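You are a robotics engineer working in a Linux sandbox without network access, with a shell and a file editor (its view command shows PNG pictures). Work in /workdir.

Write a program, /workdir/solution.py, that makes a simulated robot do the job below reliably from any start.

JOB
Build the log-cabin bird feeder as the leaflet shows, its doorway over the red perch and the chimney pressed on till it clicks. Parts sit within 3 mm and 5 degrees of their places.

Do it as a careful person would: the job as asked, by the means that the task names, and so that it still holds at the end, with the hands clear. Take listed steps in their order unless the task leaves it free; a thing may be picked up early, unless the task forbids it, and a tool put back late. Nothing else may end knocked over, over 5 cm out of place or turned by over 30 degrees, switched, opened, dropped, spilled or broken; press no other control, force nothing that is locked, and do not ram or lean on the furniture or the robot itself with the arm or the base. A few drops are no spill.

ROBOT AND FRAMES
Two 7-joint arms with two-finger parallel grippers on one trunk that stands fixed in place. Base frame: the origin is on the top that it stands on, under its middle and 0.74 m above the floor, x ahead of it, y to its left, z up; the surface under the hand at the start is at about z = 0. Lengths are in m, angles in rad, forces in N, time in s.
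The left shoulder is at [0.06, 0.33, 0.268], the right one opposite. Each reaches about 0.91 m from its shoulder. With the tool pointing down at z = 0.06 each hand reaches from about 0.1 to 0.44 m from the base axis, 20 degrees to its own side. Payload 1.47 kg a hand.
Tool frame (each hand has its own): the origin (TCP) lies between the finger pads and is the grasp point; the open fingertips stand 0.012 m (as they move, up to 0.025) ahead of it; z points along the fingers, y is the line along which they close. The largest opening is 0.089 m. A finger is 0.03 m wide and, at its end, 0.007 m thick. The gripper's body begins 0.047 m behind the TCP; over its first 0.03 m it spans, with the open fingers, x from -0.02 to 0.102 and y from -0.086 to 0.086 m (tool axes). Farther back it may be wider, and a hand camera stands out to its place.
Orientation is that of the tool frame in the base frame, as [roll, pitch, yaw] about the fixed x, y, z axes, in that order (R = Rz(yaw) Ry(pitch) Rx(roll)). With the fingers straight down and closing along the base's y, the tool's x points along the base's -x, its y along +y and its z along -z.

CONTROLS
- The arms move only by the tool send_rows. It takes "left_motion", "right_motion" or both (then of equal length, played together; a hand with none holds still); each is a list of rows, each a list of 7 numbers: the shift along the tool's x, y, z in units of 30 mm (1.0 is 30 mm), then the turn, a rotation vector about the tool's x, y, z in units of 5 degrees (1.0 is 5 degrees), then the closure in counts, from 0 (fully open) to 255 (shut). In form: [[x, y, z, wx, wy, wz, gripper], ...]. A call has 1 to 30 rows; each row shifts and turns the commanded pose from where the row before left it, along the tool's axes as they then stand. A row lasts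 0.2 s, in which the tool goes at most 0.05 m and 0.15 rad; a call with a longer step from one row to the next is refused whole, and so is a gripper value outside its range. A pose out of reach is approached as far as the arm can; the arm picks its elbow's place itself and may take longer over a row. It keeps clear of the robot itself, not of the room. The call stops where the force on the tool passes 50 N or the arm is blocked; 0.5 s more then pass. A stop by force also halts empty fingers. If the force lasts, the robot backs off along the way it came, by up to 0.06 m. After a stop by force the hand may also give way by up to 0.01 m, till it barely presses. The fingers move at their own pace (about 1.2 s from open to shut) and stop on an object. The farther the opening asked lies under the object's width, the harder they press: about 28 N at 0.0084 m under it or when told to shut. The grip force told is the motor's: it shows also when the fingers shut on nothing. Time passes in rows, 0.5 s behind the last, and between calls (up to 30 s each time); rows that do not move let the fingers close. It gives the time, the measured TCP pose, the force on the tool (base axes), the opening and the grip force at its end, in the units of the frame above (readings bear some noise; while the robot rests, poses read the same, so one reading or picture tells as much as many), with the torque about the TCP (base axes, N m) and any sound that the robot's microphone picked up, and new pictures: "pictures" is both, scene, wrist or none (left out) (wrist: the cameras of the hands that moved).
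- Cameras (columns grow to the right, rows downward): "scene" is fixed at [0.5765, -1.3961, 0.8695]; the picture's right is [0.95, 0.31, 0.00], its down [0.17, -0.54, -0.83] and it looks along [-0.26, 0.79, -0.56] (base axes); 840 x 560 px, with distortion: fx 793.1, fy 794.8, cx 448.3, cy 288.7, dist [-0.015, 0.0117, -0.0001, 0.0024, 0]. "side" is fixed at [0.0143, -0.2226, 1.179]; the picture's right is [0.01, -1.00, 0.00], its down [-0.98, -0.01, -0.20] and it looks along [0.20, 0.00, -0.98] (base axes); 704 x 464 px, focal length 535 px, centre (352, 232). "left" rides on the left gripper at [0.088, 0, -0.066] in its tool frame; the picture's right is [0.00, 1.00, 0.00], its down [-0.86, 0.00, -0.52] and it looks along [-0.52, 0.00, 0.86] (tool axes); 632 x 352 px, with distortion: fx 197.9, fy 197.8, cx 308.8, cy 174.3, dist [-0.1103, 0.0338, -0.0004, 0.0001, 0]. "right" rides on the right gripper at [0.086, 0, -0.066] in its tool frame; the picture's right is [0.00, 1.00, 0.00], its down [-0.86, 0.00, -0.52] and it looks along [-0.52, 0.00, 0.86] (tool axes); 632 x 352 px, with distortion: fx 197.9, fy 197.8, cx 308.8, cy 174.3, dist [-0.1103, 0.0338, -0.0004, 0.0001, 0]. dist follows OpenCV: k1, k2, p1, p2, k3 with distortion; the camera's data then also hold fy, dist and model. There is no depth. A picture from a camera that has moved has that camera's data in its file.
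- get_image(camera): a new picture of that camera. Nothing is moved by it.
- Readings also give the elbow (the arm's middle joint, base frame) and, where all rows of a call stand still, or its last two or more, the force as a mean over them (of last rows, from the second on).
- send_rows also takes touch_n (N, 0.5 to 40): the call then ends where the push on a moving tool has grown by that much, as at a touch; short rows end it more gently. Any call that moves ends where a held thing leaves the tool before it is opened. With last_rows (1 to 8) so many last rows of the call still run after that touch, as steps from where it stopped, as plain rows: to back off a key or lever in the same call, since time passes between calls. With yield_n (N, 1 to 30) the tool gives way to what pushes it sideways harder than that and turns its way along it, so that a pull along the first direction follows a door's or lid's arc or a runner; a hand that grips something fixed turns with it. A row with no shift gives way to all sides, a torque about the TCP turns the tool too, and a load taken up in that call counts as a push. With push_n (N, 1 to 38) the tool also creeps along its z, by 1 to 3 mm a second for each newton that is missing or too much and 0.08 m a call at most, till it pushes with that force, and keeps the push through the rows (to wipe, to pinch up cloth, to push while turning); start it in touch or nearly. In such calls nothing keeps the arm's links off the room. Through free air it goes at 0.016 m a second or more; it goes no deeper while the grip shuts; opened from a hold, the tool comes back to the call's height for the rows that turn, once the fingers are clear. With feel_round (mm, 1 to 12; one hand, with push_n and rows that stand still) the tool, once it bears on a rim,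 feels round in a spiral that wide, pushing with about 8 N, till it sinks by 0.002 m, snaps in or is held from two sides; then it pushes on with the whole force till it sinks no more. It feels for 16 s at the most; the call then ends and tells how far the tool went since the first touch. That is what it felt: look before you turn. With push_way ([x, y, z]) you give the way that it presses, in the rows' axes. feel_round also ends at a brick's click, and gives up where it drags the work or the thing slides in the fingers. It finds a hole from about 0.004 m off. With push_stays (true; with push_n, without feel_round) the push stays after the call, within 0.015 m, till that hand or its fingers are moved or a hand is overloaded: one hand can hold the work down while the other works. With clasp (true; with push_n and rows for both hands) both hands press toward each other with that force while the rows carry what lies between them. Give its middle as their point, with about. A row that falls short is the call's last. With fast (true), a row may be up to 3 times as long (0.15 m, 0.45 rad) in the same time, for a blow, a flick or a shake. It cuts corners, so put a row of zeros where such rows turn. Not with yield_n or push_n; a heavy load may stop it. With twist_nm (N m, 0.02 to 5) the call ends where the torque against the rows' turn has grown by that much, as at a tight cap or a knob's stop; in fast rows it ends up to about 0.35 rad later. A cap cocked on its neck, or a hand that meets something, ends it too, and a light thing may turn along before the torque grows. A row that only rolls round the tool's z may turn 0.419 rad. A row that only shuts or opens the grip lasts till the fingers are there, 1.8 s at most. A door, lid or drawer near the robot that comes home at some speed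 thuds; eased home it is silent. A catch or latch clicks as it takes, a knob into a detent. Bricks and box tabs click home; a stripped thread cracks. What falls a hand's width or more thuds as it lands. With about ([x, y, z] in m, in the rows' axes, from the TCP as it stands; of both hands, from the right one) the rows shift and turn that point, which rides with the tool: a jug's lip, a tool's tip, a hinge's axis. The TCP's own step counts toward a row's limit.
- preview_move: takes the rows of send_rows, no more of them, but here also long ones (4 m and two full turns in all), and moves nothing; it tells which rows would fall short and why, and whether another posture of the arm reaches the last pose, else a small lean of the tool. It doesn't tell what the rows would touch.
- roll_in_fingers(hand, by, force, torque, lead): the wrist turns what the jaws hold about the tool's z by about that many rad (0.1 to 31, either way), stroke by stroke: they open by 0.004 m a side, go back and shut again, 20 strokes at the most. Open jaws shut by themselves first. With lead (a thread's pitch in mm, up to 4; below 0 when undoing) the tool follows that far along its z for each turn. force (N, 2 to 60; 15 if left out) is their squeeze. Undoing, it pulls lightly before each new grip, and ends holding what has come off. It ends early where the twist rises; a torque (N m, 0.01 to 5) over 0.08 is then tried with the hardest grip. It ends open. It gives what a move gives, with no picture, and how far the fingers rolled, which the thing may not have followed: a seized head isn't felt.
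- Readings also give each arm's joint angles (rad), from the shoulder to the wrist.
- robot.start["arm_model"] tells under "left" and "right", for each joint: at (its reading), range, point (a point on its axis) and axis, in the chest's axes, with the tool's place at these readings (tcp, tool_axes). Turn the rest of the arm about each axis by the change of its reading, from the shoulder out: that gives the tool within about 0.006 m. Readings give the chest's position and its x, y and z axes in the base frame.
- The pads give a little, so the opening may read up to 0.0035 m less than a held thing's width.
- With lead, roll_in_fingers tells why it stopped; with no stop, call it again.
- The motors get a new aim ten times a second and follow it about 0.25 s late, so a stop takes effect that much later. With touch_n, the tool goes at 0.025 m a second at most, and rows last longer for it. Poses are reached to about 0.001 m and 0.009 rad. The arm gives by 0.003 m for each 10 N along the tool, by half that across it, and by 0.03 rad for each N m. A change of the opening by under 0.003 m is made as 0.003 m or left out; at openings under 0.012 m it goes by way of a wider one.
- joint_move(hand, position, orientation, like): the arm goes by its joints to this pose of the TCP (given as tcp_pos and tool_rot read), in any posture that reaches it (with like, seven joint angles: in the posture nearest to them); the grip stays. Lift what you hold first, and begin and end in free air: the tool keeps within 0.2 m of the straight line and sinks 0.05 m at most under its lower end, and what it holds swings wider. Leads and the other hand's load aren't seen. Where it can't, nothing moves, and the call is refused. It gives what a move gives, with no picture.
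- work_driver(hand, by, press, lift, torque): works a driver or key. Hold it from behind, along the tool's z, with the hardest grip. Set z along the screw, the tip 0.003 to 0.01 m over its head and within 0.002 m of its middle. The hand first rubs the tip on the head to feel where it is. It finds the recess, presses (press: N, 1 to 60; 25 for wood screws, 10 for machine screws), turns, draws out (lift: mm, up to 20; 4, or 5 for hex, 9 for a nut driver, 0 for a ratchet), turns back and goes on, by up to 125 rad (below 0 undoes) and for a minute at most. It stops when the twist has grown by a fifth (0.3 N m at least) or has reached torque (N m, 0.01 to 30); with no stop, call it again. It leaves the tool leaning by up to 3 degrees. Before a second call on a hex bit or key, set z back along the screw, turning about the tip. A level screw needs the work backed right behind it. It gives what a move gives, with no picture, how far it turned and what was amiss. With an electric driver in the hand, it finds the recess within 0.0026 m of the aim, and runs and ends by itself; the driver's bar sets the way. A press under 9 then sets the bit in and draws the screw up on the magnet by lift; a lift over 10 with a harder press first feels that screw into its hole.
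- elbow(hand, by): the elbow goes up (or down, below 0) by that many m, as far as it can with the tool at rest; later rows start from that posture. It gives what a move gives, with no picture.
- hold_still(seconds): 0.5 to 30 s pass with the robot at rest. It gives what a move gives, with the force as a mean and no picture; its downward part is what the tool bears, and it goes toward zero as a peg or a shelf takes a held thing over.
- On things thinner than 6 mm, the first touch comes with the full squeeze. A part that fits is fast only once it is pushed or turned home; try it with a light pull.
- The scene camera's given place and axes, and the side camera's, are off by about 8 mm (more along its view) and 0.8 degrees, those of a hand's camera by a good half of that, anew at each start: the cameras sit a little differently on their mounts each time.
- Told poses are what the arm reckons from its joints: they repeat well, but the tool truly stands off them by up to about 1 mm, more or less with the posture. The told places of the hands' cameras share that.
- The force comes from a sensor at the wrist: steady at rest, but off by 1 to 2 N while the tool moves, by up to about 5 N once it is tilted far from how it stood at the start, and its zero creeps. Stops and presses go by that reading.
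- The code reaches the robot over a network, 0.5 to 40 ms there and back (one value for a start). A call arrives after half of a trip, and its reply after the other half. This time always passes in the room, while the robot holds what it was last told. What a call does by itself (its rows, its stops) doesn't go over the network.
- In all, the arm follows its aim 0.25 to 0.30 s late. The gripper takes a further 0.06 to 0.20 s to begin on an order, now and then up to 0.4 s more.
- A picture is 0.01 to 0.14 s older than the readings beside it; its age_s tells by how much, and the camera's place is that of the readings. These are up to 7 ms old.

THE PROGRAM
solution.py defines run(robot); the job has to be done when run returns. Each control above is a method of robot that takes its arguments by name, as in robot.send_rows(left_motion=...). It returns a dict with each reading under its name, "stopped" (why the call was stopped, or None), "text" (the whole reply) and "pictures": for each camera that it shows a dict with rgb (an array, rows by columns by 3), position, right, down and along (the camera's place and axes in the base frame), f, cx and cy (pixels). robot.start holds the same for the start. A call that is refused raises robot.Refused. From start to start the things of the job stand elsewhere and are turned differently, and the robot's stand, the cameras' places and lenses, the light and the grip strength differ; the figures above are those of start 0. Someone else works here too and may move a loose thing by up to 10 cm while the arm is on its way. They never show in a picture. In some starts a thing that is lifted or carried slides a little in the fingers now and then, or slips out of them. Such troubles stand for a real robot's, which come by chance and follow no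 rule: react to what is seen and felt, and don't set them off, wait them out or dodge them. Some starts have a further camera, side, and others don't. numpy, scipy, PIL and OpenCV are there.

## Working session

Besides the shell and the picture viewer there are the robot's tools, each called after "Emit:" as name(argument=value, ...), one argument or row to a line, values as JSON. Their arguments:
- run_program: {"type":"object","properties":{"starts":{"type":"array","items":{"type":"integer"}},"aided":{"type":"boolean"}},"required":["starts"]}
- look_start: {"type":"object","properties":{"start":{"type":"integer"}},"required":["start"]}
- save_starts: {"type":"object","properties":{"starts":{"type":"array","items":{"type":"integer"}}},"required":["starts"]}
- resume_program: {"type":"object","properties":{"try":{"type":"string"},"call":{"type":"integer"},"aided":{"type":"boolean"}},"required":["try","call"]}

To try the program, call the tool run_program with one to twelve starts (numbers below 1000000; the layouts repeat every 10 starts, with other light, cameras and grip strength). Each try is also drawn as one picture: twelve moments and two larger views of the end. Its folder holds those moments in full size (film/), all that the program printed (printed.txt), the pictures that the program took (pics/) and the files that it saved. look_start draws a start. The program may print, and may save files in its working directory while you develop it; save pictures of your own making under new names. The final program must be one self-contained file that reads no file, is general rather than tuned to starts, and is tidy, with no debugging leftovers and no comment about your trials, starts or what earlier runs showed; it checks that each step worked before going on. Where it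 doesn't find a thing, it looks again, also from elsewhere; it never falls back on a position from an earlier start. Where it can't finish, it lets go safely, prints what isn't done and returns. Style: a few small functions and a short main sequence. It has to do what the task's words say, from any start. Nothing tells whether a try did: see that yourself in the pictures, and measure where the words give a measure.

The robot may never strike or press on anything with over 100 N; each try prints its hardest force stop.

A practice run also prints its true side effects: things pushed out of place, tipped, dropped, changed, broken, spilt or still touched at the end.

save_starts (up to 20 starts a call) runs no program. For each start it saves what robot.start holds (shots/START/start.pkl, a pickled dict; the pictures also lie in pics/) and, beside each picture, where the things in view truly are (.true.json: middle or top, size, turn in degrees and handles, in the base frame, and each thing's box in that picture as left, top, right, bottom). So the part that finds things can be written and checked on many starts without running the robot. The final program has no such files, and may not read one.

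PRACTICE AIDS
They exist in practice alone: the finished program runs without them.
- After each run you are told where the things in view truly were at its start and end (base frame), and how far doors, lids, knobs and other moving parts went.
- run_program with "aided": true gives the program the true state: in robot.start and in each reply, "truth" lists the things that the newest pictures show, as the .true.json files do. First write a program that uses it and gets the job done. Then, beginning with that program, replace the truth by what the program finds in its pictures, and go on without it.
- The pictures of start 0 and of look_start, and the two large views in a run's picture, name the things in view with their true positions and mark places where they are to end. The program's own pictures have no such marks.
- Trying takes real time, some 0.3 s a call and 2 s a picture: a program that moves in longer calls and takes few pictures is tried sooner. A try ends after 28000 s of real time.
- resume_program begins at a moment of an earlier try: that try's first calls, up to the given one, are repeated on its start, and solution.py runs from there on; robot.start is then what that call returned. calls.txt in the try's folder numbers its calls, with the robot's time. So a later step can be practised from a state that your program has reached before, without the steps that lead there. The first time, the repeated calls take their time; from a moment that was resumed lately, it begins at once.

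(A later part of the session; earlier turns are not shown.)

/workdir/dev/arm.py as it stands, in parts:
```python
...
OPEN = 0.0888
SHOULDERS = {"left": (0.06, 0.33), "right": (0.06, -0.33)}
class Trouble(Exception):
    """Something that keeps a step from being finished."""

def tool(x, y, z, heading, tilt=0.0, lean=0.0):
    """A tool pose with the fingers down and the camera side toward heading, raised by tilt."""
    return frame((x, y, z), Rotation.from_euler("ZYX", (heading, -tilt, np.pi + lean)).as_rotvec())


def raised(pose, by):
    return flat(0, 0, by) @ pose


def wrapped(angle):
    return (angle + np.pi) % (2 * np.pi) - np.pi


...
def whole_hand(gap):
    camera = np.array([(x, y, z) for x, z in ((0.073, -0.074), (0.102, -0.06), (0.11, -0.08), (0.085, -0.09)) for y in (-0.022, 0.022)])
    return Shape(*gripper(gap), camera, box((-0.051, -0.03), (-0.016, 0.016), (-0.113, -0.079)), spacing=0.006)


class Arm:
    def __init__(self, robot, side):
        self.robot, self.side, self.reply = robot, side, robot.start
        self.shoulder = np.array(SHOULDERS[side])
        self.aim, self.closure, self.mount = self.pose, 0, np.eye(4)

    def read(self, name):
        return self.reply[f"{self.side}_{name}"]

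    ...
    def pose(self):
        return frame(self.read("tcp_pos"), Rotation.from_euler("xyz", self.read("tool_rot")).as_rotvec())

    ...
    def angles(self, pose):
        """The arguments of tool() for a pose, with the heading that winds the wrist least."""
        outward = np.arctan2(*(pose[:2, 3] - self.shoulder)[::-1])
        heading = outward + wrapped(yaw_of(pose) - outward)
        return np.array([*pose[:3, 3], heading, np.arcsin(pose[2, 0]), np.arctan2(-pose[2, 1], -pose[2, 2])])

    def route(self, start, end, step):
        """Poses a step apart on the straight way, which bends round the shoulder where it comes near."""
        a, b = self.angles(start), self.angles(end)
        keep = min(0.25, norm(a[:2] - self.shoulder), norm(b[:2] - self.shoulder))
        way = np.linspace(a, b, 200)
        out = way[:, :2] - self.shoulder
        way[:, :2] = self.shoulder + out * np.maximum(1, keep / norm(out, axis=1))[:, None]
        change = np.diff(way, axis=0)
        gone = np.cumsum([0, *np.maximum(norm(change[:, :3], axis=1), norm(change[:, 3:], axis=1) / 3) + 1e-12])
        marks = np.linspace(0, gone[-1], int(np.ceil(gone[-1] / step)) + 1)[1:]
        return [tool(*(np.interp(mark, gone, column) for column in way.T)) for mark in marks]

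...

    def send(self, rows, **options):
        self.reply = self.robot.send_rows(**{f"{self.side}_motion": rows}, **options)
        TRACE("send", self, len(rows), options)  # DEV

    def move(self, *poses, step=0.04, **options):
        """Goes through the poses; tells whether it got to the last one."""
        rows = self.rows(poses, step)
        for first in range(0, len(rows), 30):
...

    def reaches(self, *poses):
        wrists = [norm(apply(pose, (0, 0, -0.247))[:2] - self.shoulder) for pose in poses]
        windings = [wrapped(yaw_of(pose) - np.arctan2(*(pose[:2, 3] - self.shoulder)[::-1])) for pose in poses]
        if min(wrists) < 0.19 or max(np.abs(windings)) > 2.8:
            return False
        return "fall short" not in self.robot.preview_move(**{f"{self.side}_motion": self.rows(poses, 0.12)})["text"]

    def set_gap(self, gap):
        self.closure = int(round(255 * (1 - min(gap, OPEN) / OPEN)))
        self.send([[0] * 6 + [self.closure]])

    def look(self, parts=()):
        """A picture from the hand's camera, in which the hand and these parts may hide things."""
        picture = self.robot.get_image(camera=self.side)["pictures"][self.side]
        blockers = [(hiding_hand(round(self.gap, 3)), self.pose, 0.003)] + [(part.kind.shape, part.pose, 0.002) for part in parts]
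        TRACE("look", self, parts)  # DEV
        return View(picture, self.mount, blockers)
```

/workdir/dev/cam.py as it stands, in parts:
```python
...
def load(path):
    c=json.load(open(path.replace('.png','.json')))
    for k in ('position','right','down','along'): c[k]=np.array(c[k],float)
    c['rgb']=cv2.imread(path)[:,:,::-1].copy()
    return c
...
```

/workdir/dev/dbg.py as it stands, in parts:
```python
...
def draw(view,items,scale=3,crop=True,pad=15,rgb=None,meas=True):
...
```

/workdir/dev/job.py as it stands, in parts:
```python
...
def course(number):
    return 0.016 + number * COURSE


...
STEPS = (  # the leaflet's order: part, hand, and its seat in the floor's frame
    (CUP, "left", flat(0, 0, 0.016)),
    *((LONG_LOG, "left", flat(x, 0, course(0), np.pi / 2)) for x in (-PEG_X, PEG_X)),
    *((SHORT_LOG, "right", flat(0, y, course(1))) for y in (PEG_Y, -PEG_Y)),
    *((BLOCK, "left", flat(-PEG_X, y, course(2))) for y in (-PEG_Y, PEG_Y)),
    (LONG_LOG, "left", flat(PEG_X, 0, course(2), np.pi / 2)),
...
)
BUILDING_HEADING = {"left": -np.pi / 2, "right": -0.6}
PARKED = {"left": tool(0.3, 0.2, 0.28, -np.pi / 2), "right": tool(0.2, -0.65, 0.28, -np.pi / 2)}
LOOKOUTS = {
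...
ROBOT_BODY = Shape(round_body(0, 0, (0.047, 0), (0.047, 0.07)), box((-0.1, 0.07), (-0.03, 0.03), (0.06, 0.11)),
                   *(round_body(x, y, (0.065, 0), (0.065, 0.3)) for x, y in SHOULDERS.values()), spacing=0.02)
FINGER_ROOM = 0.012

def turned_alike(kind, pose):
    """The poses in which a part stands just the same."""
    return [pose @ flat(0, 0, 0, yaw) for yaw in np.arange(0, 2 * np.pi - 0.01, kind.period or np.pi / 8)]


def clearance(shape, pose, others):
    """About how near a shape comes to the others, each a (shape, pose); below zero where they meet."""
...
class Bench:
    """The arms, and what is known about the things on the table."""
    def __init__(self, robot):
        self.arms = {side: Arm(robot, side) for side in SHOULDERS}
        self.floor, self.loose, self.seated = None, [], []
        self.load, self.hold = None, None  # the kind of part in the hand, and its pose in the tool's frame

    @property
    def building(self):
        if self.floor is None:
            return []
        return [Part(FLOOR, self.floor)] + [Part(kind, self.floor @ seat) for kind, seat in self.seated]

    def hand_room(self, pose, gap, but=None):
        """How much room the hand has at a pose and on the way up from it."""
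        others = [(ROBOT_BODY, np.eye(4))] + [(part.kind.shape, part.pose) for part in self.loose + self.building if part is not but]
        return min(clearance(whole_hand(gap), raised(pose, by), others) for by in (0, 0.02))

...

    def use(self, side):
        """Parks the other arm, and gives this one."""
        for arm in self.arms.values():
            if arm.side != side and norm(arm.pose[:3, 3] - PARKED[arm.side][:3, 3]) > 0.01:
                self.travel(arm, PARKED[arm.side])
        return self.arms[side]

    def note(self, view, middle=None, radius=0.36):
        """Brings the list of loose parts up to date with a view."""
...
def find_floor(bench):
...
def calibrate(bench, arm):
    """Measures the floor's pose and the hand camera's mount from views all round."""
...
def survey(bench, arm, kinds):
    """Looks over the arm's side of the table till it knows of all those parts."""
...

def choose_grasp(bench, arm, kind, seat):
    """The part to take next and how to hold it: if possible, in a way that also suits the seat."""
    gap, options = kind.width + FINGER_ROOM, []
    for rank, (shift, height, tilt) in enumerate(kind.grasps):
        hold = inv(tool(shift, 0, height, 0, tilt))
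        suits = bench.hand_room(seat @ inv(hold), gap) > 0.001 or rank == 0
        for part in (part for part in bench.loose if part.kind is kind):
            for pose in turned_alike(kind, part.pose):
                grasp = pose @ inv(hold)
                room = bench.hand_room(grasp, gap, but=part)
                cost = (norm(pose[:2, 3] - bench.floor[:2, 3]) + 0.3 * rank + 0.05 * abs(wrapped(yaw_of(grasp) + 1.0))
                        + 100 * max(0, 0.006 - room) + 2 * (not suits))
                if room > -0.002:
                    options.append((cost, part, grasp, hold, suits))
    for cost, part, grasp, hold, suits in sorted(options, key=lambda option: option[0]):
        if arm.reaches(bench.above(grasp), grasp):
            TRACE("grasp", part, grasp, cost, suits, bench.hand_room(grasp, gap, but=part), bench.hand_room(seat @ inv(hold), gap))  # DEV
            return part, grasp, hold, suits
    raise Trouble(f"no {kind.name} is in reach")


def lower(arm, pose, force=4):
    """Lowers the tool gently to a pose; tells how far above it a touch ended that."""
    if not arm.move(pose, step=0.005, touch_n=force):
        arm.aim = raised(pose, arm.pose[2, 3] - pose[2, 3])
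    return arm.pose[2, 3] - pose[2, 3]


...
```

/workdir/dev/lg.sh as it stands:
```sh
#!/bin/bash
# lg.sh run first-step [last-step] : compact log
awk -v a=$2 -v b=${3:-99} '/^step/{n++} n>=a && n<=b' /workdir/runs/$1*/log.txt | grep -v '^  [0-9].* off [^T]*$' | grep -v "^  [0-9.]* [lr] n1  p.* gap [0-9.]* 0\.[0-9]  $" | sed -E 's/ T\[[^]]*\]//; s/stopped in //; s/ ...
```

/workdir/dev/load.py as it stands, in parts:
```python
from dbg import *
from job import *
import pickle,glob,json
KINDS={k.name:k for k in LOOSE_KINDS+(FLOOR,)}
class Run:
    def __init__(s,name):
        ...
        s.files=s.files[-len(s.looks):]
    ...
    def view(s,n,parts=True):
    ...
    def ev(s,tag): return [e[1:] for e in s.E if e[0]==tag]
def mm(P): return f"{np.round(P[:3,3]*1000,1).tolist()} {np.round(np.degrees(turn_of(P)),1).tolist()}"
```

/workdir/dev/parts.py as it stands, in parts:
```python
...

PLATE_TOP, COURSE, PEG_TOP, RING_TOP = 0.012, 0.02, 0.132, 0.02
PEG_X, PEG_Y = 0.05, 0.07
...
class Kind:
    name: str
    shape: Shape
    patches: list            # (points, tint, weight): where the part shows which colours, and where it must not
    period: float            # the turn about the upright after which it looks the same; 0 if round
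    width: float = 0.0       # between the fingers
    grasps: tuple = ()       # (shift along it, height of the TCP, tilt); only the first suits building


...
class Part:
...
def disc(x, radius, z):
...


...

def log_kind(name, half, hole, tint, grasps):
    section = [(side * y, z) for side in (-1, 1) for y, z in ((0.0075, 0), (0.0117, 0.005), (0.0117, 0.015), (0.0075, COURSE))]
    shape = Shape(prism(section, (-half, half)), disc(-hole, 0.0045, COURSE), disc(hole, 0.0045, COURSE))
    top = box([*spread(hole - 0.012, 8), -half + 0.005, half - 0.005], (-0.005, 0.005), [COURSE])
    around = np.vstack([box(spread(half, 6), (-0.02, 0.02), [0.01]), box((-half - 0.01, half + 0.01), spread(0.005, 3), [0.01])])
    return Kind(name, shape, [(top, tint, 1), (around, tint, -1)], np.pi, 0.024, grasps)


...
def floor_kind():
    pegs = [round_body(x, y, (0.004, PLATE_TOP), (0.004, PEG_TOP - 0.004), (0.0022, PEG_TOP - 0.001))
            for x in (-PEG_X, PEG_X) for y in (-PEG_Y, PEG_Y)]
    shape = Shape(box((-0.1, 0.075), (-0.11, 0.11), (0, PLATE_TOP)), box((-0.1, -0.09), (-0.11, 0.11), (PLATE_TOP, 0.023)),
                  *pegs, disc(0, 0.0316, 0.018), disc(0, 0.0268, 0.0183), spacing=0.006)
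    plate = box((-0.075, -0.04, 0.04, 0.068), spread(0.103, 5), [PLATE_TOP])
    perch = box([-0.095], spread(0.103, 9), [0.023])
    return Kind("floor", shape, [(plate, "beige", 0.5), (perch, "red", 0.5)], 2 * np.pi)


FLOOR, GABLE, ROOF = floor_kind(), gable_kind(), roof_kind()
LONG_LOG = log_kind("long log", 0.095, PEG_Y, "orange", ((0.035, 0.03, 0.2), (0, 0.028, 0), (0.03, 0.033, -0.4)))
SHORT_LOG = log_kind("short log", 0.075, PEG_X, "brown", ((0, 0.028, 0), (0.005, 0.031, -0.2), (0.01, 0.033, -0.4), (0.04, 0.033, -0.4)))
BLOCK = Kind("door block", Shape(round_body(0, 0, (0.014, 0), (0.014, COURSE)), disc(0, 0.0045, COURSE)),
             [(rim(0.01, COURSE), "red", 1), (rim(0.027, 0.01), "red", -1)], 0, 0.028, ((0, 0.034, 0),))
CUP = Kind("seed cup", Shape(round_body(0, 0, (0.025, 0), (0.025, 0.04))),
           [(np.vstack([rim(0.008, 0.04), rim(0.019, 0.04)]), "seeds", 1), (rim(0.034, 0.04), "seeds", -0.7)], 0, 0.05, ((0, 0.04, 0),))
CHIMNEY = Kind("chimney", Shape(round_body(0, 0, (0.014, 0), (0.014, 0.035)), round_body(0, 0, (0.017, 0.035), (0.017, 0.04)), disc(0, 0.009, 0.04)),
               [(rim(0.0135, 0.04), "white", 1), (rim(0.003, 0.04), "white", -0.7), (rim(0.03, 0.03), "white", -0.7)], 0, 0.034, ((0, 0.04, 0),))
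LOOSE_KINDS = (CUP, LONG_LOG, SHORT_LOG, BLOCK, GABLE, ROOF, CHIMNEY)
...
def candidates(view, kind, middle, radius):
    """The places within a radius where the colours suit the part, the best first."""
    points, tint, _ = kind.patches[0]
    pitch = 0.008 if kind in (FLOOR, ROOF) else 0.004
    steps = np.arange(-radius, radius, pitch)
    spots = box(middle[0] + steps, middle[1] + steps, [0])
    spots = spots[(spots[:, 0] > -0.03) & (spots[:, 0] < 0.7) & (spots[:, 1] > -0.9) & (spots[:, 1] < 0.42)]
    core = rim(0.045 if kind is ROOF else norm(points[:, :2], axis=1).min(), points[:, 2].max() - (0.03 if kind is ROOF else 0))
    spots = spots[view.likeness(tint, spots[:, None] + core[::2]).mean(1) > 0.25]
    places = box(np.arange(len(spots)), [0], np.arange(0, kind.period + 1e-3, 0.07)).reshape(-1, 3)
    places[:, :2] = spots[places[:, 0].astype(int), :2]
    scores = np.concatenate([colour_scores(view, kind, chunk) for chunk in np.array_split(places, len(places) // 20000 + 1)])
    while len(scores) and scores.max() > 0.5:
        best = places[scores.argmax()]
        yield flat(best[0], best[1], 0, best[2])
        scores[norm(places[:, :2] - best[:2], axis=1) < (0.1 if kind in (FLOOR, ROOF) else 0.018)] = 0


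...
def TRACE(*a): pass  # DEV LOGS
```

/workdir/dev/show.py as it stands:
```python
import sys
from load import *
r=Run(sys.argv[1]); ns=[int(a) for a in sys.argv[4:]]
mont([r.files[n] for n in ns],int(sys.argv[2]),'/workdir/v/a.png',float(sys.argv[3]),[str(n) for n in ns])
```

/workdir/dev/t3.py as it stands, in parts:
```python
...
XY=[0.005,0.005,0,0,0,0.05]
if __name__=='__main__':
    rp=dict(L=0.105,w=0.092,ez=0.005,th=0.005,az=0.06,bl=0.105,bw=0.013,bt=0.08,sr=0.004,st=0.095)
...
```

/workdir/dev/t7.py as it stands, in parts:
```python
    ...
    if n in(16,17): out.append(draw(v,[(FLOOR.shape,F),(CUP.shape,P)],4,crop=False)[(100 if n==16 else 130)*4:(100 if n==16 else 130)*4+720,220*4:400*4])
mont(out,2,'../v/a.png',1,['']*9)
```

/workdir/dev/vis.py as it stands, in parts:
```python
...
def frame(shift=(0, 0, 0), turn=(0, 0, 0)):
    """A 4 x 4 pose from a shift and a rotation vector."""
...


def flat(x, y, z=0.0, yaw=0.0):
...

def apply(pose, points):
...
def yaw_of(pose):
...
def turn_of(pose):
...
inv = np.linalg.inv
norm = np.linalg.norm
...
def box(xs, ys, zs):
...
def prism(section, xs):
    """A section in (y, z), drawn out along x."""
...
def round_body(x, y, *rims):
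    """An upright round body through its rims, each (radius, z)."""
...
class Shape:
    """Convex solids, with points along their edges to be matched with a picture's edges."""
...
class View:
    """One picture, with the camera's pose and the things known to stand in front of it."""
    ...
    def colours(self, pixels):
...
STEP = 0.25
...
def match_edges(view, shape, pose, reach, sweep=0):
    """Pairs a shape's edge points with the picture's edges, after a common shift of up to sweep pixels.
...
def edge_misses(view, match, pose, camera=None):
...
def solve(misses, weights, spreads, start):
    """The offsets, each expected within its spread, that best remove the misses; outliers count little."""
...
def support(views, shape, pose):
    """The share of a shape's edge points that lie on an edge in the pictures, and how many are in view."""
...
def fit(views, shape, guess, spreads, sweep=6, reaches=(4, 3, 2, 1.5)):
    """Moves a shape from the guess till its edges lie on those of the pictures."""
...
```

View /workdir/v/a.png

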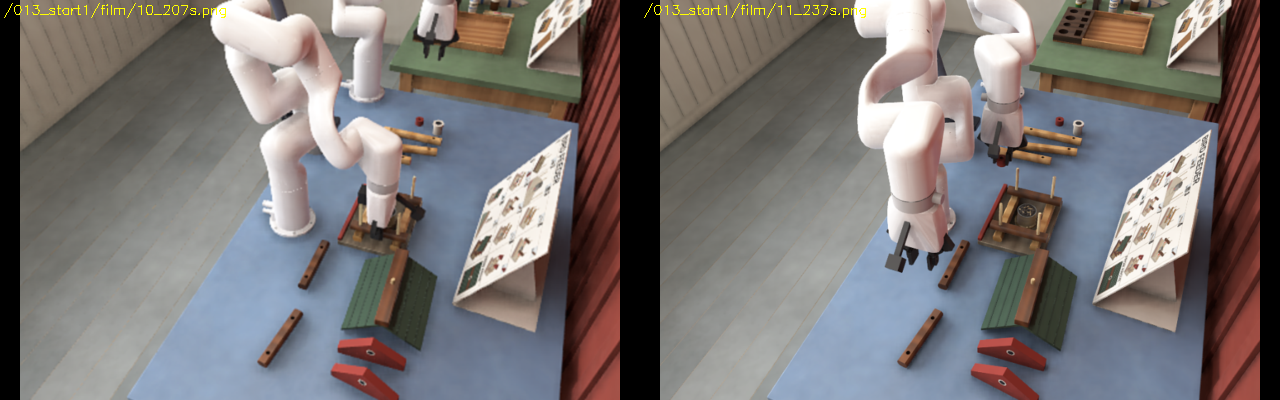

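```bash
cd /workdir/dev; cat > ba.py <<'EOF'
from load import *
from scipy.spatial import cKDTree
def ba(obs,objs,mounts,makers,dims,free,iters=(3,2,1.5,1.5,1.5),vs=(0.0004,0.0015)):
    """obs: (view,mountkey,viewkey,objkey); objs: key->[kind,pose,spreads]; dims: kind->dict"""
    idx={};pri=[]
    def add(k,sp): idx[k]=np.arange(len(pri),len(pri)+len(sp)); pri.extend(sp)
    for m in mounts: add(('m',m),[0.01]*3+[0.02]*3)
    for k in {o[2] for o in obs}: add(('v',k),[vs[0]]*3+[vs[1]]*3)
    for k,o in objs.items(): add(('o',k),[max(s,1e-7) for s in o[2]])
    for k in makers: add(('d',k),[0.004]*len(free[k]))
    pri=np.array(pri); x=np.zeros(len(pri))
    F=lambda a:frame(a[:3],a[3:])
    for reach in iters:
        D={k:{**dims[k],**{n:dims[k][n]+x[i] for n,i in zip(free[k],idx['d',k])}} for k in makers}
        S={k:makers[k](**D[k]) for k in makers}; dP={}
        for k in makers:
            dP[k]=[]
            for n in free[k]:
                Q=makers[k](**{**D[k],n:D[k][n]+1e-6}); d=Q.points[cKDTree(Q.points).query(S[k].points)[1]]-S[k].points
                d[norm(d,axis=1)>5e-6]=0; dP[k].append(d/1e-6)
        trees={k:cKDTree(S[k].points) for k in S}
        H=np.diag(pri**-2.); g=x/pri**2; st={}
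        for v,mk,vk,ok in obs:
            k,P0,_=objs[ok]; I=np.concatenate([idx['m',mk],idx['v',vk],idx['o',ok]]); y=x[I]
            cam=lambda y:v.told@mounts[mk]@F(y[:6])@F(y[6:12]); pose=lambda y:P0@F(y[12:])
            v.pose=cam(y); m=match_edges(v,S[k],pose(y),reach)
            if len(m[0])<5: continue
            r=edge_misses(v,m,pose(y)); J=[(edge_misses(v,m,pose(y+1e-6*e),cam(y+1e-6*e))-r)/1e-6 for e in np.eye(18)]
            j=trees[k].query(m[0])[1]
            J+=[(edge_misses(v,(m[0]+1e-6*d[j],)+m[1:],pose(y))-r)/1e-6 for d in dP[k]]
            J=np.array(J).T; I=np.concatenate([I,idx['d',k]]); w=m[3]/(1+(r/(reach/3))**2)
            H[np.ix_(I,I)]+=J.T@(w[:,None]*J); g[I]+=J.T@(w*r)
            st.setdefault(k,[]).append(np.mean((abs(r)<0.5)&(m[3]>.02)))
        x-=np.linalg.solve(H,g)
    D={k:{**dims[k],**{n:dims[k][n]+x[i] for n,i in zip(free[k],idx['d',k])}} for k in makers}
    for k in makers: print(k,round(np.mean(st[k]),2),{n:round(float(D[k][n])*1000,2) for n in free[k]})
    for v,mk,vk,ok in obs: v.pose=v.told@mounts[mk]@F(x[idx['m',mk]])@F(x[idx['v',vk]])
    return D,{m:mounts[m]@F(x[idx['m',m]]) for m in mounts},{k:[o[0],o[1]@F(x[idx['o',k]]),o[2]] for k,o in objs.items()}
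def floor(x0,x1,hy,t,p0,p1,py,ph,pr,pz,tr,top,ro,ri,rz,sx,sy):
    pegs=[round_body(x,y,(pr,t),(pr,pz),(tr,top)) for x in (-sx,sx) for y in (-sy,sy)]
    return Shape(box((x0,x1),(-hy,hy),(0,t)),box((p0,p1),(-py,py),(t,ph)),*pegs,round_body(0,0,(ro,t),(ro,rz)),round_body(0,0,(ri,rz),(ri,rz+.0002)),spacing=0.006)
def log(L,w,tw,sz,hx,hr,h):
    sec=[(s*y,z) for s in (-1,1) for y,z in ((tw,0),(w,h-sz),(w,sz),(tw,h))]
    return Shape(prism(sec,(-L,L)),disc(-hx,hr,h),disc(hx,hr,h))
def block(r,h,hr): return Shape(round_body(0,0,(r,0),(r,h)),disc(0,hr,h))
def cup(r,r0,h,ri,hi): return Shape(round_body(0,0,(r0,0),(r,h)),disc(0,ri,hi))
MK={'floor':floor,'long log':log,'short log':log,'door block':block,'seed cup':cup}
DM={'floor':dict(x0=-.1,x1=.075,hy=.11,t=.015,p0=-.1,p1=-.09,py=.11,ph=.025,pr=.004,pz=.13,tr=.0022,top=.134,ro=.0316,ri=.0268,rz=.02,sx=.05,sy=.07),
 'long log':dict(L=.095,w=.0117,tw=.0075,sz=.015,hx=.07,hr=.0045,h=.02),'short log':dict(L=.075,w=.0117,tw=.0075,sz=.015,hx=.05,hr=.0045,h=.02),
 'door block':dict(r=.014,h=.02,hr=.0045),'seed cup':dict(r=.025,r0=.025,h=.04,ri=.0238,hi=.04)}
TB=(0.01,0.01,0,0,0,0.05)
def gather(names,MK):
    obs=[];objs={};mounts={}
    for name in names:
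        r=Run(name)
        for s in r.mount: mounts[name,s]=r.mount[s]
        objs[name,'f']=['floor',r.floor['left'],TB]
        for n,L in enumerate(r.looks[:15]):
            if L['pose'][2,3]<0.2: obs.append((r.view(n,False),(name,L['side']),(name,n),(name,'f')))
        for n,a in r.ev('near'):
            if a[0] not in MK: continue
            k=a[0]; P=a[-1]; sp=TB if KINDS[k].period else TB[:5]+(0,); s=r.looks[n]['side']
            objs[name,n]=[k,P,sp]; obs.append((r.view(n),(name,s),(name,n),(name,n)))
            if n+1<len(r.looks) and r.looks[n+1]['gap']>KINDS[k].width-0.004:
                v=r.view(n+1,False); v.told=obs[-1][0].told; v.blockers=obs[-1][0].blockers[:1]; obs.append((v,(name,s),(name,n),(name,n)))
            v=r.view(n-1); objs[name,n-1]=[k,fit([v],KINDS[k].shape,P,sp,sweep=2),sp]; obs.append((v,(name,s),(name,n-1),(name,n-1)))
    return obs,objs,mounts
if __name__=='__main__':
    obs,objs,mounts=gather(['012_start0','013_start1','013_start3','013_start6'],MK)
    FR={k:[n for n in DM[k] if n not in ('h',)] for k in DM}
    D,M,O=ba(obs,objs,mounts,MK,DM,FR,iters=(3,3,2,2,1.5,1.5,1.5))
    for m in M: print(m,mm(inv(mounts[m])@M[m]))
    print([mm(o[1]) for o in O.values() if o[0]=='floor'])
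    out=[]
    for k in MK:
        c=[o for o in obs if O[o[3]][0]==k and o[1][0]=='013_start3']
        for v,_,_,ok in (c[3:4] if k=='floor' else c[1:2]):
            im=draw(v,[(MK[k](**D[k]),O[ok][1])],3 if k=='floor' else 4,pad=8); out.append(im)
    Hh=max(i.shape[0] for i in out); cv2.imwrite('../v/a.png',np.hstack([np.pad(i,((0,Hh-i.shape[0]),(0,4),(0,0))) for i in out]))
EOF
time python3 ba.py
```

```text
floor 0.65 {'x0': -100.0, 'x1': 74.0, 'hy': 109.14, 't': 14.25, 'p0': -99.25, 'p1': -89.62, 'py': 109.72, 'ph': 25.13, 'pr': 4.11, 'pz': 125.47, 'tr': 2.37, 'top': 134.39, 'ro': 31.43, 'ri': 26.99, 'rz': 20.7, 'sx': 50.12, 'sy': 70.07}
long log 0.69 {'L': 94.78, 'w': 11.99, 'tw': 6.75, 'sz': 15.47, 'hx': 69.91, 'hr': 4.42}
short log 0.63 {'L': 74.93, 'w': 12.2, 'tw': 8.02, 'sz': 13.16, 'hx': 49.99, 'hr': 4.56}
door block 0.72 {'r': 13.32, 'hr': 4.9}
seed cup 0.45 {'r': 24.42, 'r0': 24.46, 'ri': 23.6, 'hi': 40.4}
('012_start0', 'left') [0.2, -1.0, -0.4] [-0.3, -0.0, 0.2]
('012_start0', 'right') [-0.0, -0.6, -0.6] [-0.3, 0.0, 0.0]
('013_start1', 'left') [0.1, -0.6, -0.5] [-0.2, -0.0, 0.1]
('013_start1', 'right') [-0.1, -0.9, -0.4] [-0.3, 0.0, 0.1]
('013_start3', 'left') [-0.5, -0.4, -0.5] [-0.2, 0.1, -0.0]
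('013_start3', 'right') [-0.0, -1.1, -0.7] [-0.4, -0.0, 0.2]
('013_start6', 'left') [-0.6, -1.0, -0.4] [-0.3, 0.1, 0.0]
('013_start6', 'right') [0.0, -0.6, -0.3] [-0.3, 0.0, 0.1]
['[305.0, -260.1, 0.0] [-0.0, -0.0, -0.1]', '[304.9, -260.0, -0.0] [0.0, -0.0, -0.2]', '[304.5, -260.3, 0.0] [-0.0, 0.0, -0.2]', '[304.5, -260.5, 0.0] [-0.0, -0.0, -0.1]']
real	0m10.365s
user	0m14.494s
sys	0m0.439s
```

View /workdir/v/a.png

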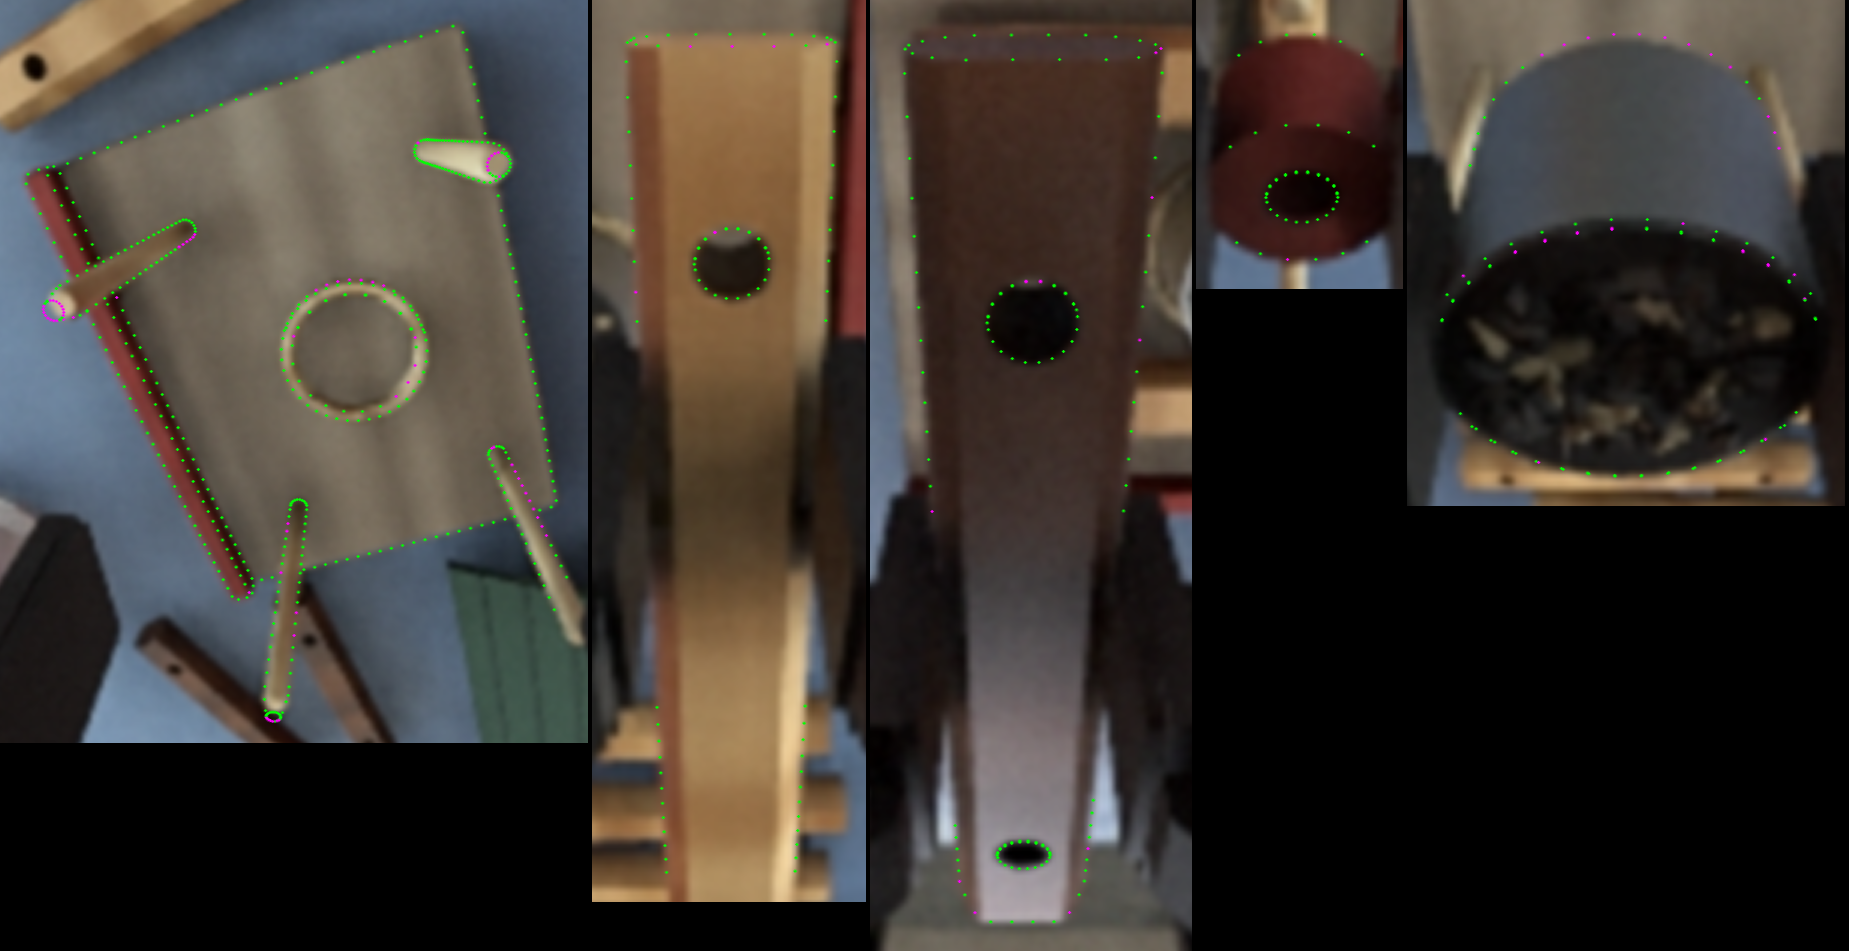

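```bash
cd /workdir/dev; cat > t8.py <<'EOF'
import ba,vis,sys
from ba import *
G=float(sys.argv[1])
old=vis.View.__init__
def init(s,picture,*a,**k):
    old(s,picture,*a,**k); s.rgb=cv2.GaussianBlur((picture['rgb']/255).astype(np.float32)**G,(0,0),0.7)
vis.View.__init__=init
def es(view,pixels,normals,reach):
    offsets=np.arange(-reach-3*STEP,reach+3.5*STEP,STEP); line=pixels[:,None]+offsets[:,None]*normals[:,None]; side=normals[:,None,::-1]*(1,-1)
    profile=sum(view.colours(line+k*side) for k in (-1,0,1))/3
    change=norm(profile[:,6:]-profile[:,:-6],axis=-1); m=np.maximum(profile.mean((1,2))[:,None],1e-3)**(1/G)
    return offsets[3:-3],change/(G*m**(G-1))/(m+60/255)
vis.edge_strength=es
obs,objs,mounts=gather(['012_start0','013_start1','013_start3','013_start6'],MK)
FR={k:[n for n in DM[k] if n not in ('h',)] for k in DM}
D,M,O=ba(obs,objs,mounts,MK,DM,FR,iters=(3,3,2,2,1.5,1.5,1.5))
print([mm(o[1]) for o in O.values() if o[0]=='floor'][:2])
EOF
for g in 1.5 2.2; do echo G $g; OMP_NUM_THREADS=1 python3 t8.py $g; done
```

```text
G 1.5
floor 0.66 {'x0': -100.0, 'x1': 73.83, 'hy': 109.16, 't': 13.94, 'p0': -99.16, 'p1': -89.51, 'py': 109.91, 'ph': 25.77, 'pr': 4.07, 'pz': 124.92, 'tr': 2.33, 'top': 134.21, 'ro': 31.4, 'ri': 27.07, 'rz': 20.61, 'sx': 50.14, 'sy': 70.16}
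long log 0.7 {'L': 94.66, 'w': 11.75, 'tw': 6.63, 'sz': 17.13, 'hx': 69.83, 'hr': 4.56}
short log 0.62 {'L': 74.95, 'w': 12.34, 'tw': 8.02, 'sz': 12.65, 'hx': 50.0, 'hr': 4.67}
door block 0.77 {'r': 13.47, 'hr': 5.1}
seed cup 0.45 {'r': 24.39, 'r0': 24.53, 'ri': 24.12, 'hi': 39.99}
['[305.0, -260.1, 0.0] [-0.0, 0.0, -0.1]', '[304.9, -260.0, -0.0] [0.0, -0.0, -0.1]']
G 2.2
floor 0.66 {'x0': -100.0, 'x1': 73.61, 'hy': 109.16, 't': 13.47, 'p0': -99.11, 'p1': -89.45, 'py': 110.19, 'ph': 26.32, 'pr': 4.03, 'pz': 124.96, 'tr': 2.2, 'top': 133.87, 'ro': 31.35, 'ri': 27.18, 'rz': 20.4, 'sx': 50.17, 'sy': 70.27}
long log 0.68 {'L': 94.49, 'w': 11.58, 'tw': 6.4, 'sz': 18.02, 'hx': 69.71, 'hr': 4.71}
short log 0.81 {'L': 74.92, 'w': 12.52, 'tw': 7.81, 'sz': 11.95, 'hx': 49.98, 'hr': 4.78}
door block 0.74 {'r': 13.61, 'hr': 5.32}
seed cup 0.46 {'r': 24.53, 'r0': 24.52, 'ri': 24.34, 'hi': 39.94}
['[305.0, -260.1, 0.0] [-0.0, 0.0, -0.1]', '[304.9, -260.0, -0.0] [0.0, -0.0, -0.1]']
```

```bash
cd /workdir; python3 - <<'EOF'
p='/workdir/dev/parts.py'; s=open(p).read()
def rep(a,b):
    global s
    assert a in s,a
    s=s.replace(a,b)
rep("PLATE_TOP, COURSE, PEG_TOP, RING_TOP = 0.012, 0.02, 0.132, 0.02","PLATE_TOP, COURSE, PEG_TOP = 0.016, 0.02, 0.135")
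rep("((0.0075, 0), (0.0117, 0.005), (0.0117, 0.015), (0.0075, COURSE))","((0.0072, 0), (0.012, 0.005), (0.012, 0.015), (0.0072, COURSE))")
rep("(0.004, PLATE_TOP), (0.004, PEG_TOP - 0.004), (0.0022, PEG_TOP - 0.001))","(0.0041, 0.0145), (0.0041, 0.1255), (0.0024, 0.1344))")
rep("box((-0.1, 0.075), (-0.11, 0.11), (0, PLATE_TOP)), box((-0.1, -0.09), (-0.11, 0.11), (PLATE_TOP, 0.023)),","box((-0.1, 0.074), (-0.1092, 0.1092), (0, 0.0143)), box((-0.0992, -0.0896), (-0.1097, 0.1097), (0.0143, 0.0251)),")
rep("disc(0, 0.0316, 0.018), disc(0, 0.0268, 0.0183), spacing","round_body(0, 0, (0.0314, 0.0143), (0.0314, 0.0207)), disc(0, 0.027, 0.0207), spacing")
rep("[0.023])","[0.025])")
rep("((0.035, 0.03, 0.2), (0, 0.028, 0), (0.03, 0.033, -0.4))","((0.038, 0.03, 0.2), (0, 0.028, 0), (0.03, 0.033, -0.4))")
rep("round_body(0, 0, (0.014, 0), (0.014, COURSE)), disc(0, 0.0045, COURSE))","round_body(0, 0, (0.0134, 0), (0.0134, COURSE)), disc(0, 0.0049, COURSE))")
rep("0, 0.028, ((0, 0.034, 0),))","0, 0.027, any_tilt(0.034))")
rep("(0.025, 0), (0.025, 0.04))","(0.0245, 0), (0.0242, 0.04))")
rep("0, 0.05, ((0, 0.04, 0),))","0, 0.05, any_tilt(0.034))")
rep("0, 0.034, ((0, 0.04, 0),))","0, 0.034, any_tilt(0.038))")
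rep("def log_kind(","def any_tilt(height):\n    return tuple((0, height, tilt) for tilt in (0, -0.25, 0.25, -0.5, 0.5))\n\n\ndef log_kind(")
rep("; only the first suits building",", the best first")
open(p,'w').write(s)

p='/workdir/dev/arm.py'; s=open(p).read()
a=s.index('    def route('); b=s.index('    def send(')
s=s[:a]+'''    def between(self, start, end, step):
        """Poses at most a step apart along the straight way, the last one at its end."""
        a, b = self.angles(start), self.angles(end)
        count = int(max(norm((b - a)[:3]), norm((b - a)[3:]) / 3) / step) + 1
        return [tool(*values) for values in np.linspace(a, b, count + 1)[1:]]

    def rows(self, poses, step):
        way = [self.aim]
        for pose in poses:
            way += self.between(way[-1], pose, step)
        moves = [inv(a) @ b for a, b in zip(way, way[1:])]
        return [[*map(float, move[:3, 3] / 0.03), *map(float, turn_of(move) / np.radians(5)), self.closure] for move in moves]

'''+s[b:]
rep('''        TRACE("send", self, len(rows), options)  # DEV
''','''        TRACE("send", self, len(rows), options)  # DEV
        if self.load and self.gap < self.load.width - 0.006:
            self.aim = self.pose
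            raise Dropped(f"the {self.load.name} slipped out of the fingers")
''')
rep('''def tool(''','''class Dropped(Trouble):
    """The load has left the fingers."""


def tool(''')
rep('''self.pose, 0, np.eye(4)
''','''self.pose, 0, np.eye(4)
        self.load, self.hold = None, None  # the kind of part in the hand, and its pose in the tool's frame
''')
rep('''    def reaches(self, *poses):
        wrists = [norm(apply(pose, (0, 0, -0.247))[:2] - self.shoulder) for pose in poses]
        windings = [wrapped(yaw_of(pose) - np.arctan2(*(pose[:2, 3] - self.shoulder)[::-1])) for pose in poses]
        if min(wrists) < 0.19 or max(np.abs(windings)) > 2.8:
            return False
''','''    def lower(self, pose, force=4):
        """Lowers the tool gently to a pose; tells how far above it a touch ended that."""
        if not self.move(pose, step=0.005, touch_n=force):
            self.aim = raised(pose, self.pose[2, 3] - pose[2, 3])
        return self.pose[2, 3] - pose[2, 3]

    def reaches(self, *poses):
        wrist = norm(apply(poses[-1], (0, 0, -0.247))[:2] - self.shoulder)
        winding = wrapped(yaw_of(poses[-1]) - np.arctan2(*(poses[-1][:2, 3] - self.shoulder)[::-1]))
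        if wrist < 0.19 or abs(winding) > 2.8:
            return False
''')
rep("self.rows(poses, 0.12)","self.rows(poses, 0.2)")
rep('''        self.closure = int(''','''        self.load = None
        self.closure = int(''')
open(p,'w').write(s)

p='/workdir/dev/job.py'; s=open(p).read()
rep("return 0.016 + number","return PLATE_TOP + number"); rep("flat(0, 0, 0.016)","flat(0, 0, PLATE_TOP)")
rep('BUILDING_HEADING = {"left": -np.pi / 2, "right": -0.6}\n','HANDY_HEADING = -0.4\n')
rep("FINGER_ROOM = 0.012","GRASP_ROOM, RELEASE_ROOM = 0.012, 0.008")
rep("        self.load, self.hold = None, None  # the kind of part in the hand, and its pose in the tool's frame\n","")
a=s.index('    def hand_room('); b=s.index('    def use(')
s=s[:a]+'''    def obstacles(self, but=None):
        return [(ROBOT_BODY, np.eye(4))] + [(part.kind.shape, part.pose) for part in self.loose + self.building if part is not but]

    def awkwardness(self, pose, gap, but=None):
        """How poorly a pose suits the hand: for want of room there and on the way up, or for its heading."""
        room = min(clearance(whole_hand(gap), raised(pose, by), self.obstacles(but)) for by in (0, 0.02))
        return np.inf if room < -0.002 else 100 * max(0, 0.005 - room) + 0.05 * abs(wrapped(yaw_of(pose) - HANDY_HEADING))

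    def above(self, arm, pose, room=0.02):
        """The pose over this one in which the hand and its load pass over everything."""
        top = max([PEG_TOP] + [apply(part.pose, part.kind.shape.points)[:, 2].max() for part in self.building])
        points = apply(arm.hold, arm.load.shape.points) if arm.load else [(0, 0, 0.025)]
        return raised(pose, max(0, top + room - apply(pose, points)[:, 2].min()))

    def way(self, arm, pose):
        """Poses that lead up, over everything and wide of the robot's body, and down to a pose."""
        start, end = self.above(arm, arm.aim), self.above(arm, pose)
        across = [self.above(arm, step) for step in arm.between(start, end, 0.075)]
        for step in across:
            for post in (*SHOULDERS.values(), (0, 0)):
                keep = min(0.26, *(norm(last[:2, 3] - post) + norm(last[:2, 3] - step[:2, 3]) / 2 for last in (start, end)))
                step[:2, 3] = post + (step[:2, 3] - post) * max(1, keep / norm(step[:2, 3] - post))
        return [start, *across, pose]

    def travel(self, arm, pose):
        return arm.move(*self.way(arm, pose))

    def easiest(self, arm, options):
        """Of options that begin with a cost and a tool pose, the cheapest in reach."""
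        usable = sorted((option for option in options if option[0] < np.inf), key=lambda option: option[0])
        return next((option for option in usable if arm.reaches(*self.way(arm, option[1]))), None)

'''+s[b:]
s=s[:s.index('def choose_grasp(')]+'''def holds(kind):
    """The part's pose in the tool's frame, for each way to hold it."""
    return [inv(tool(shift, 0, height, 0, tilt)) for shift, height, tilt in kind.grasps]


def easiest_seat(bench, arm, kind, seat, hold):
    """The seat, turned so that the hand gets there best with that hold; None if it can't."""
    poses = [(bench.floor @ turned @ inv(hold), turned) for turned in turned_alike(kind, seat)]
    best = bench.easiest(arm, [(bench.awkwardness(pose, kind.width + RELEASE_ROOM), pose, turned) for pose, turned in poses])
    return best and best[2]


def choose_grasp(bench, arm, kind, seat):
    """The part to take, its pose as held and the hold; one that also suits the seat, if there is any."""
    fallback = None
    for hold in holds(kind):
        poses = [(part, pose) for part in bench.loose if part.kind is kind for pose in turned_alike(kind, part.pose)]
        best = bench.easiest(arm, [(bench.awkwardness(pose @ inv(hold), kind.width + GRASP_ROOM, part)
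                                    + norm(pose[:2, 3] - bench.floor[:2, 3]), pose @ inv(hold), part) for part, pose in poses])
        if best and easiest_seat(bench, arm, kind, seat, hold) is not None:
            return best[2], best[1], hold
        fallback = fallback or (best and (best[2], best[1], hold))
    if not fallback:
        raise Trouble(f"no {kind.name} is in reach")
    return fallback


def take(bench, arm, kind, seat):
    """Picks up a part of that kind."""
    for _ in range(6):
        if not any(part.kind is kind for part in bench.loose):
            survey(bench, arm, [kind])
        part, grasp, hold = choose_grasp(bench, arm, kind, seat)
        TRACE("grasp", part, arm.angles(grasp).round(3))  # DEV
        bench.travel(arm, bench.above(arm, grasp))
        seen = bench.note(arm.look(bench.building), part.pose[:2, 3], 0.16)
        same = [new for new in seen if new.kind is kind and norm(new.pose[:2, 3] - part.pose[:2, 3]) < 0.008]
        if not same:
            continue
        pose = min(turned_alike(kind, same[0].pose), key=lambda pose: abs(wrapped(yaw_of(pose) - yaw_of(grasp))))
        grasp = pose @ inv(hold)
        arm.set_gap(kind.width + GRASP_ROOM)
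        arm.move(bench.above(arm, grasp), raised(grasp, 0.07))
        if arm.lower(grasp) < 0.003:
            arm.set_gap(0)
            if abs(arm.gap - kind.width) < 0.005:
                bench.loose.remove(same[0])
                view = arm.look(bench.building)
                near = fit([view], kind.shape, pose, (0.003, 0.003, 0, 0, 0, 0.03 * bool(kind.period)), sweep=3)
                TRACE("near", kind, inv(pose) @ near, support([view], kind.shape, near), near)  # DEV
                arm.load, arm.hold = kind, inv(arm.pose) @ near
                return
        arm.set_gap(kind.width + GRASP_ROOM)
        arm.move(bench.above(arm, arm.aim))
    raise Trouble(f"the {kind.name} could not be picked up")


def measure(bench, arm):
    """Measures, in one picture, how the load lies in the fingers and where the floor is."""
    view, kind = arm.look(), arm.load
    wide = fit([view], kind.shape, arm.pose @ arm.hold, (0.006, 0.001, 0.005, 0.02, 0.08, 0.02 * bool(kind.period)), sweep=8)  # DEV
    TRACE("wide", kind, inv(arm.pose @ arm.hold) @ wide, support([view], kind.shape, wide))  # DEV
    pose = fit([view], kind.shape, arm.pose @ arm.hold, (0.001, 0.001, 0.0003, 0.005, 0.01, 0.01 * bool(kind.period)), sweep=0)
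    TRACE("hold", kind, inv(arm.pose @ arm.hold) @ pose, support([view], kind.shape, pose), pose)  # DEV
    arm.hold = inv(arm.pose) @ pose
    view.blockers += [(part.kind.shape, part.pose, 0.002) for part in bench.building[1:] + [Part(kind, pose)]]
    floor = fit([view], FLOOR.shape, bench.floor, (0.003, 0.003, 0, 0, 0, 0.02), sweep=3)
    TRACE("floor", inv(bench.floor) @ floor, support([view], FLOOR.shape, floor))  # DEV
    bench.floor = floor


def sink(arm, goal):
    """Lowers the load for as long as it keeps going; tells how far above the goal it stays."""
    left = np.inf
    for force in (4, 6, 6, 8, 8, 8):
        before, left = left, arm.lower(raised(goal, -0.003), force) - 0.003
        if left < 0.0015 or before - left < 0.001:
            break
    return left


def put(bench, arm, seat):
    """Seats the load."""
    def goal():
        return bench.floor @ seat @ inv(arm.hold)

    kind = arm.load
    bench.travel(arm, bench.above(arm, goal()))
    for _ in range(3):
        measure(bench, arm)
        arm.move(bench.above(arm, goal(), 0.006))
        if sink(arm, goal()) < (0.02 if kind in (ROOF, GABLE, CHIMNEY) else 0.0025):
            break
        TRACE("miss", arm.pose[2, 3] - goal()[2, 3])  # DEV
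        arm.look()  # DEV
        arm.move(bench.above(arm, arm.aim))
    else:
        raise Trouble(f"the {kind.name} would not go home")
    TRACE("seated", inv(bench.floor @ seat) @ arm.pose @ arm.hold)  # DEV
    if kind in (CHIMNEY, GABLE, ROOF):  # DEV
        arm.look(bench.building)  # DEV
    if kind is CHIMNEY:  # DEV
        arm.send([[0] * 6 + [255]] * 20, push_n=36)  # DEV
        arm.aim = arm.pose  # DEV
        arm.look(bench.building)  # DEV
    arm.set_gap(kind.width + RELEASE_ROOM)
    bench.seated.append((kind, seat))
    arm.move(raised(bench.above(arm, arm.aim), 0.01))
    view = arm.look(bench.building[:-1])
    pose = fit([view], kind.shape, bench.floor @ seat, (0.003, 0.003, 0.003, 0.03, 0.03, 0.03 * bool(kind.period)), sweep=3)
    TRACE("check", kind, inv(bench.floor @ seat) @ pose, support([view], kind.shape, pose))  # DEV


def run(robot):
    bench = Bench(robot)
    try:
        find_floor(bench)
        for side in ("left", "right"):
            calibrate(bench, bench.use(side))
            survey(bench, bench.arms[side], [kind for kind, hand, _ in STEPS if hand == side])
        for kind, side, seat in STEPS:
            arm = bench.use(side)
            TRACE("step", kind, seat)  # DEV
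            take(bench, arm, kind, seat)
            arm.move(raised(arm.aim, 0.03))
            turned = easiest_seat(bench, arm, kind, seat, arm.hold)
            if turned is None:
                raise Trouble("needs a regrasp")
            put(bench, arm, turned)
        bench.use(None)
    except Trouble as trouble:
        print("Not done:", trouble)
        arm.load = None  # DEV
        arm.set_gap(OPEN)  # DEV
        arm.move(raised(arm.aim, 0.1))  # DEV
        arm.look()  # DEV
'''
open(p,'w').write(s)
EOF
python3 dev/build.py
```

```text
880 lines dev
```

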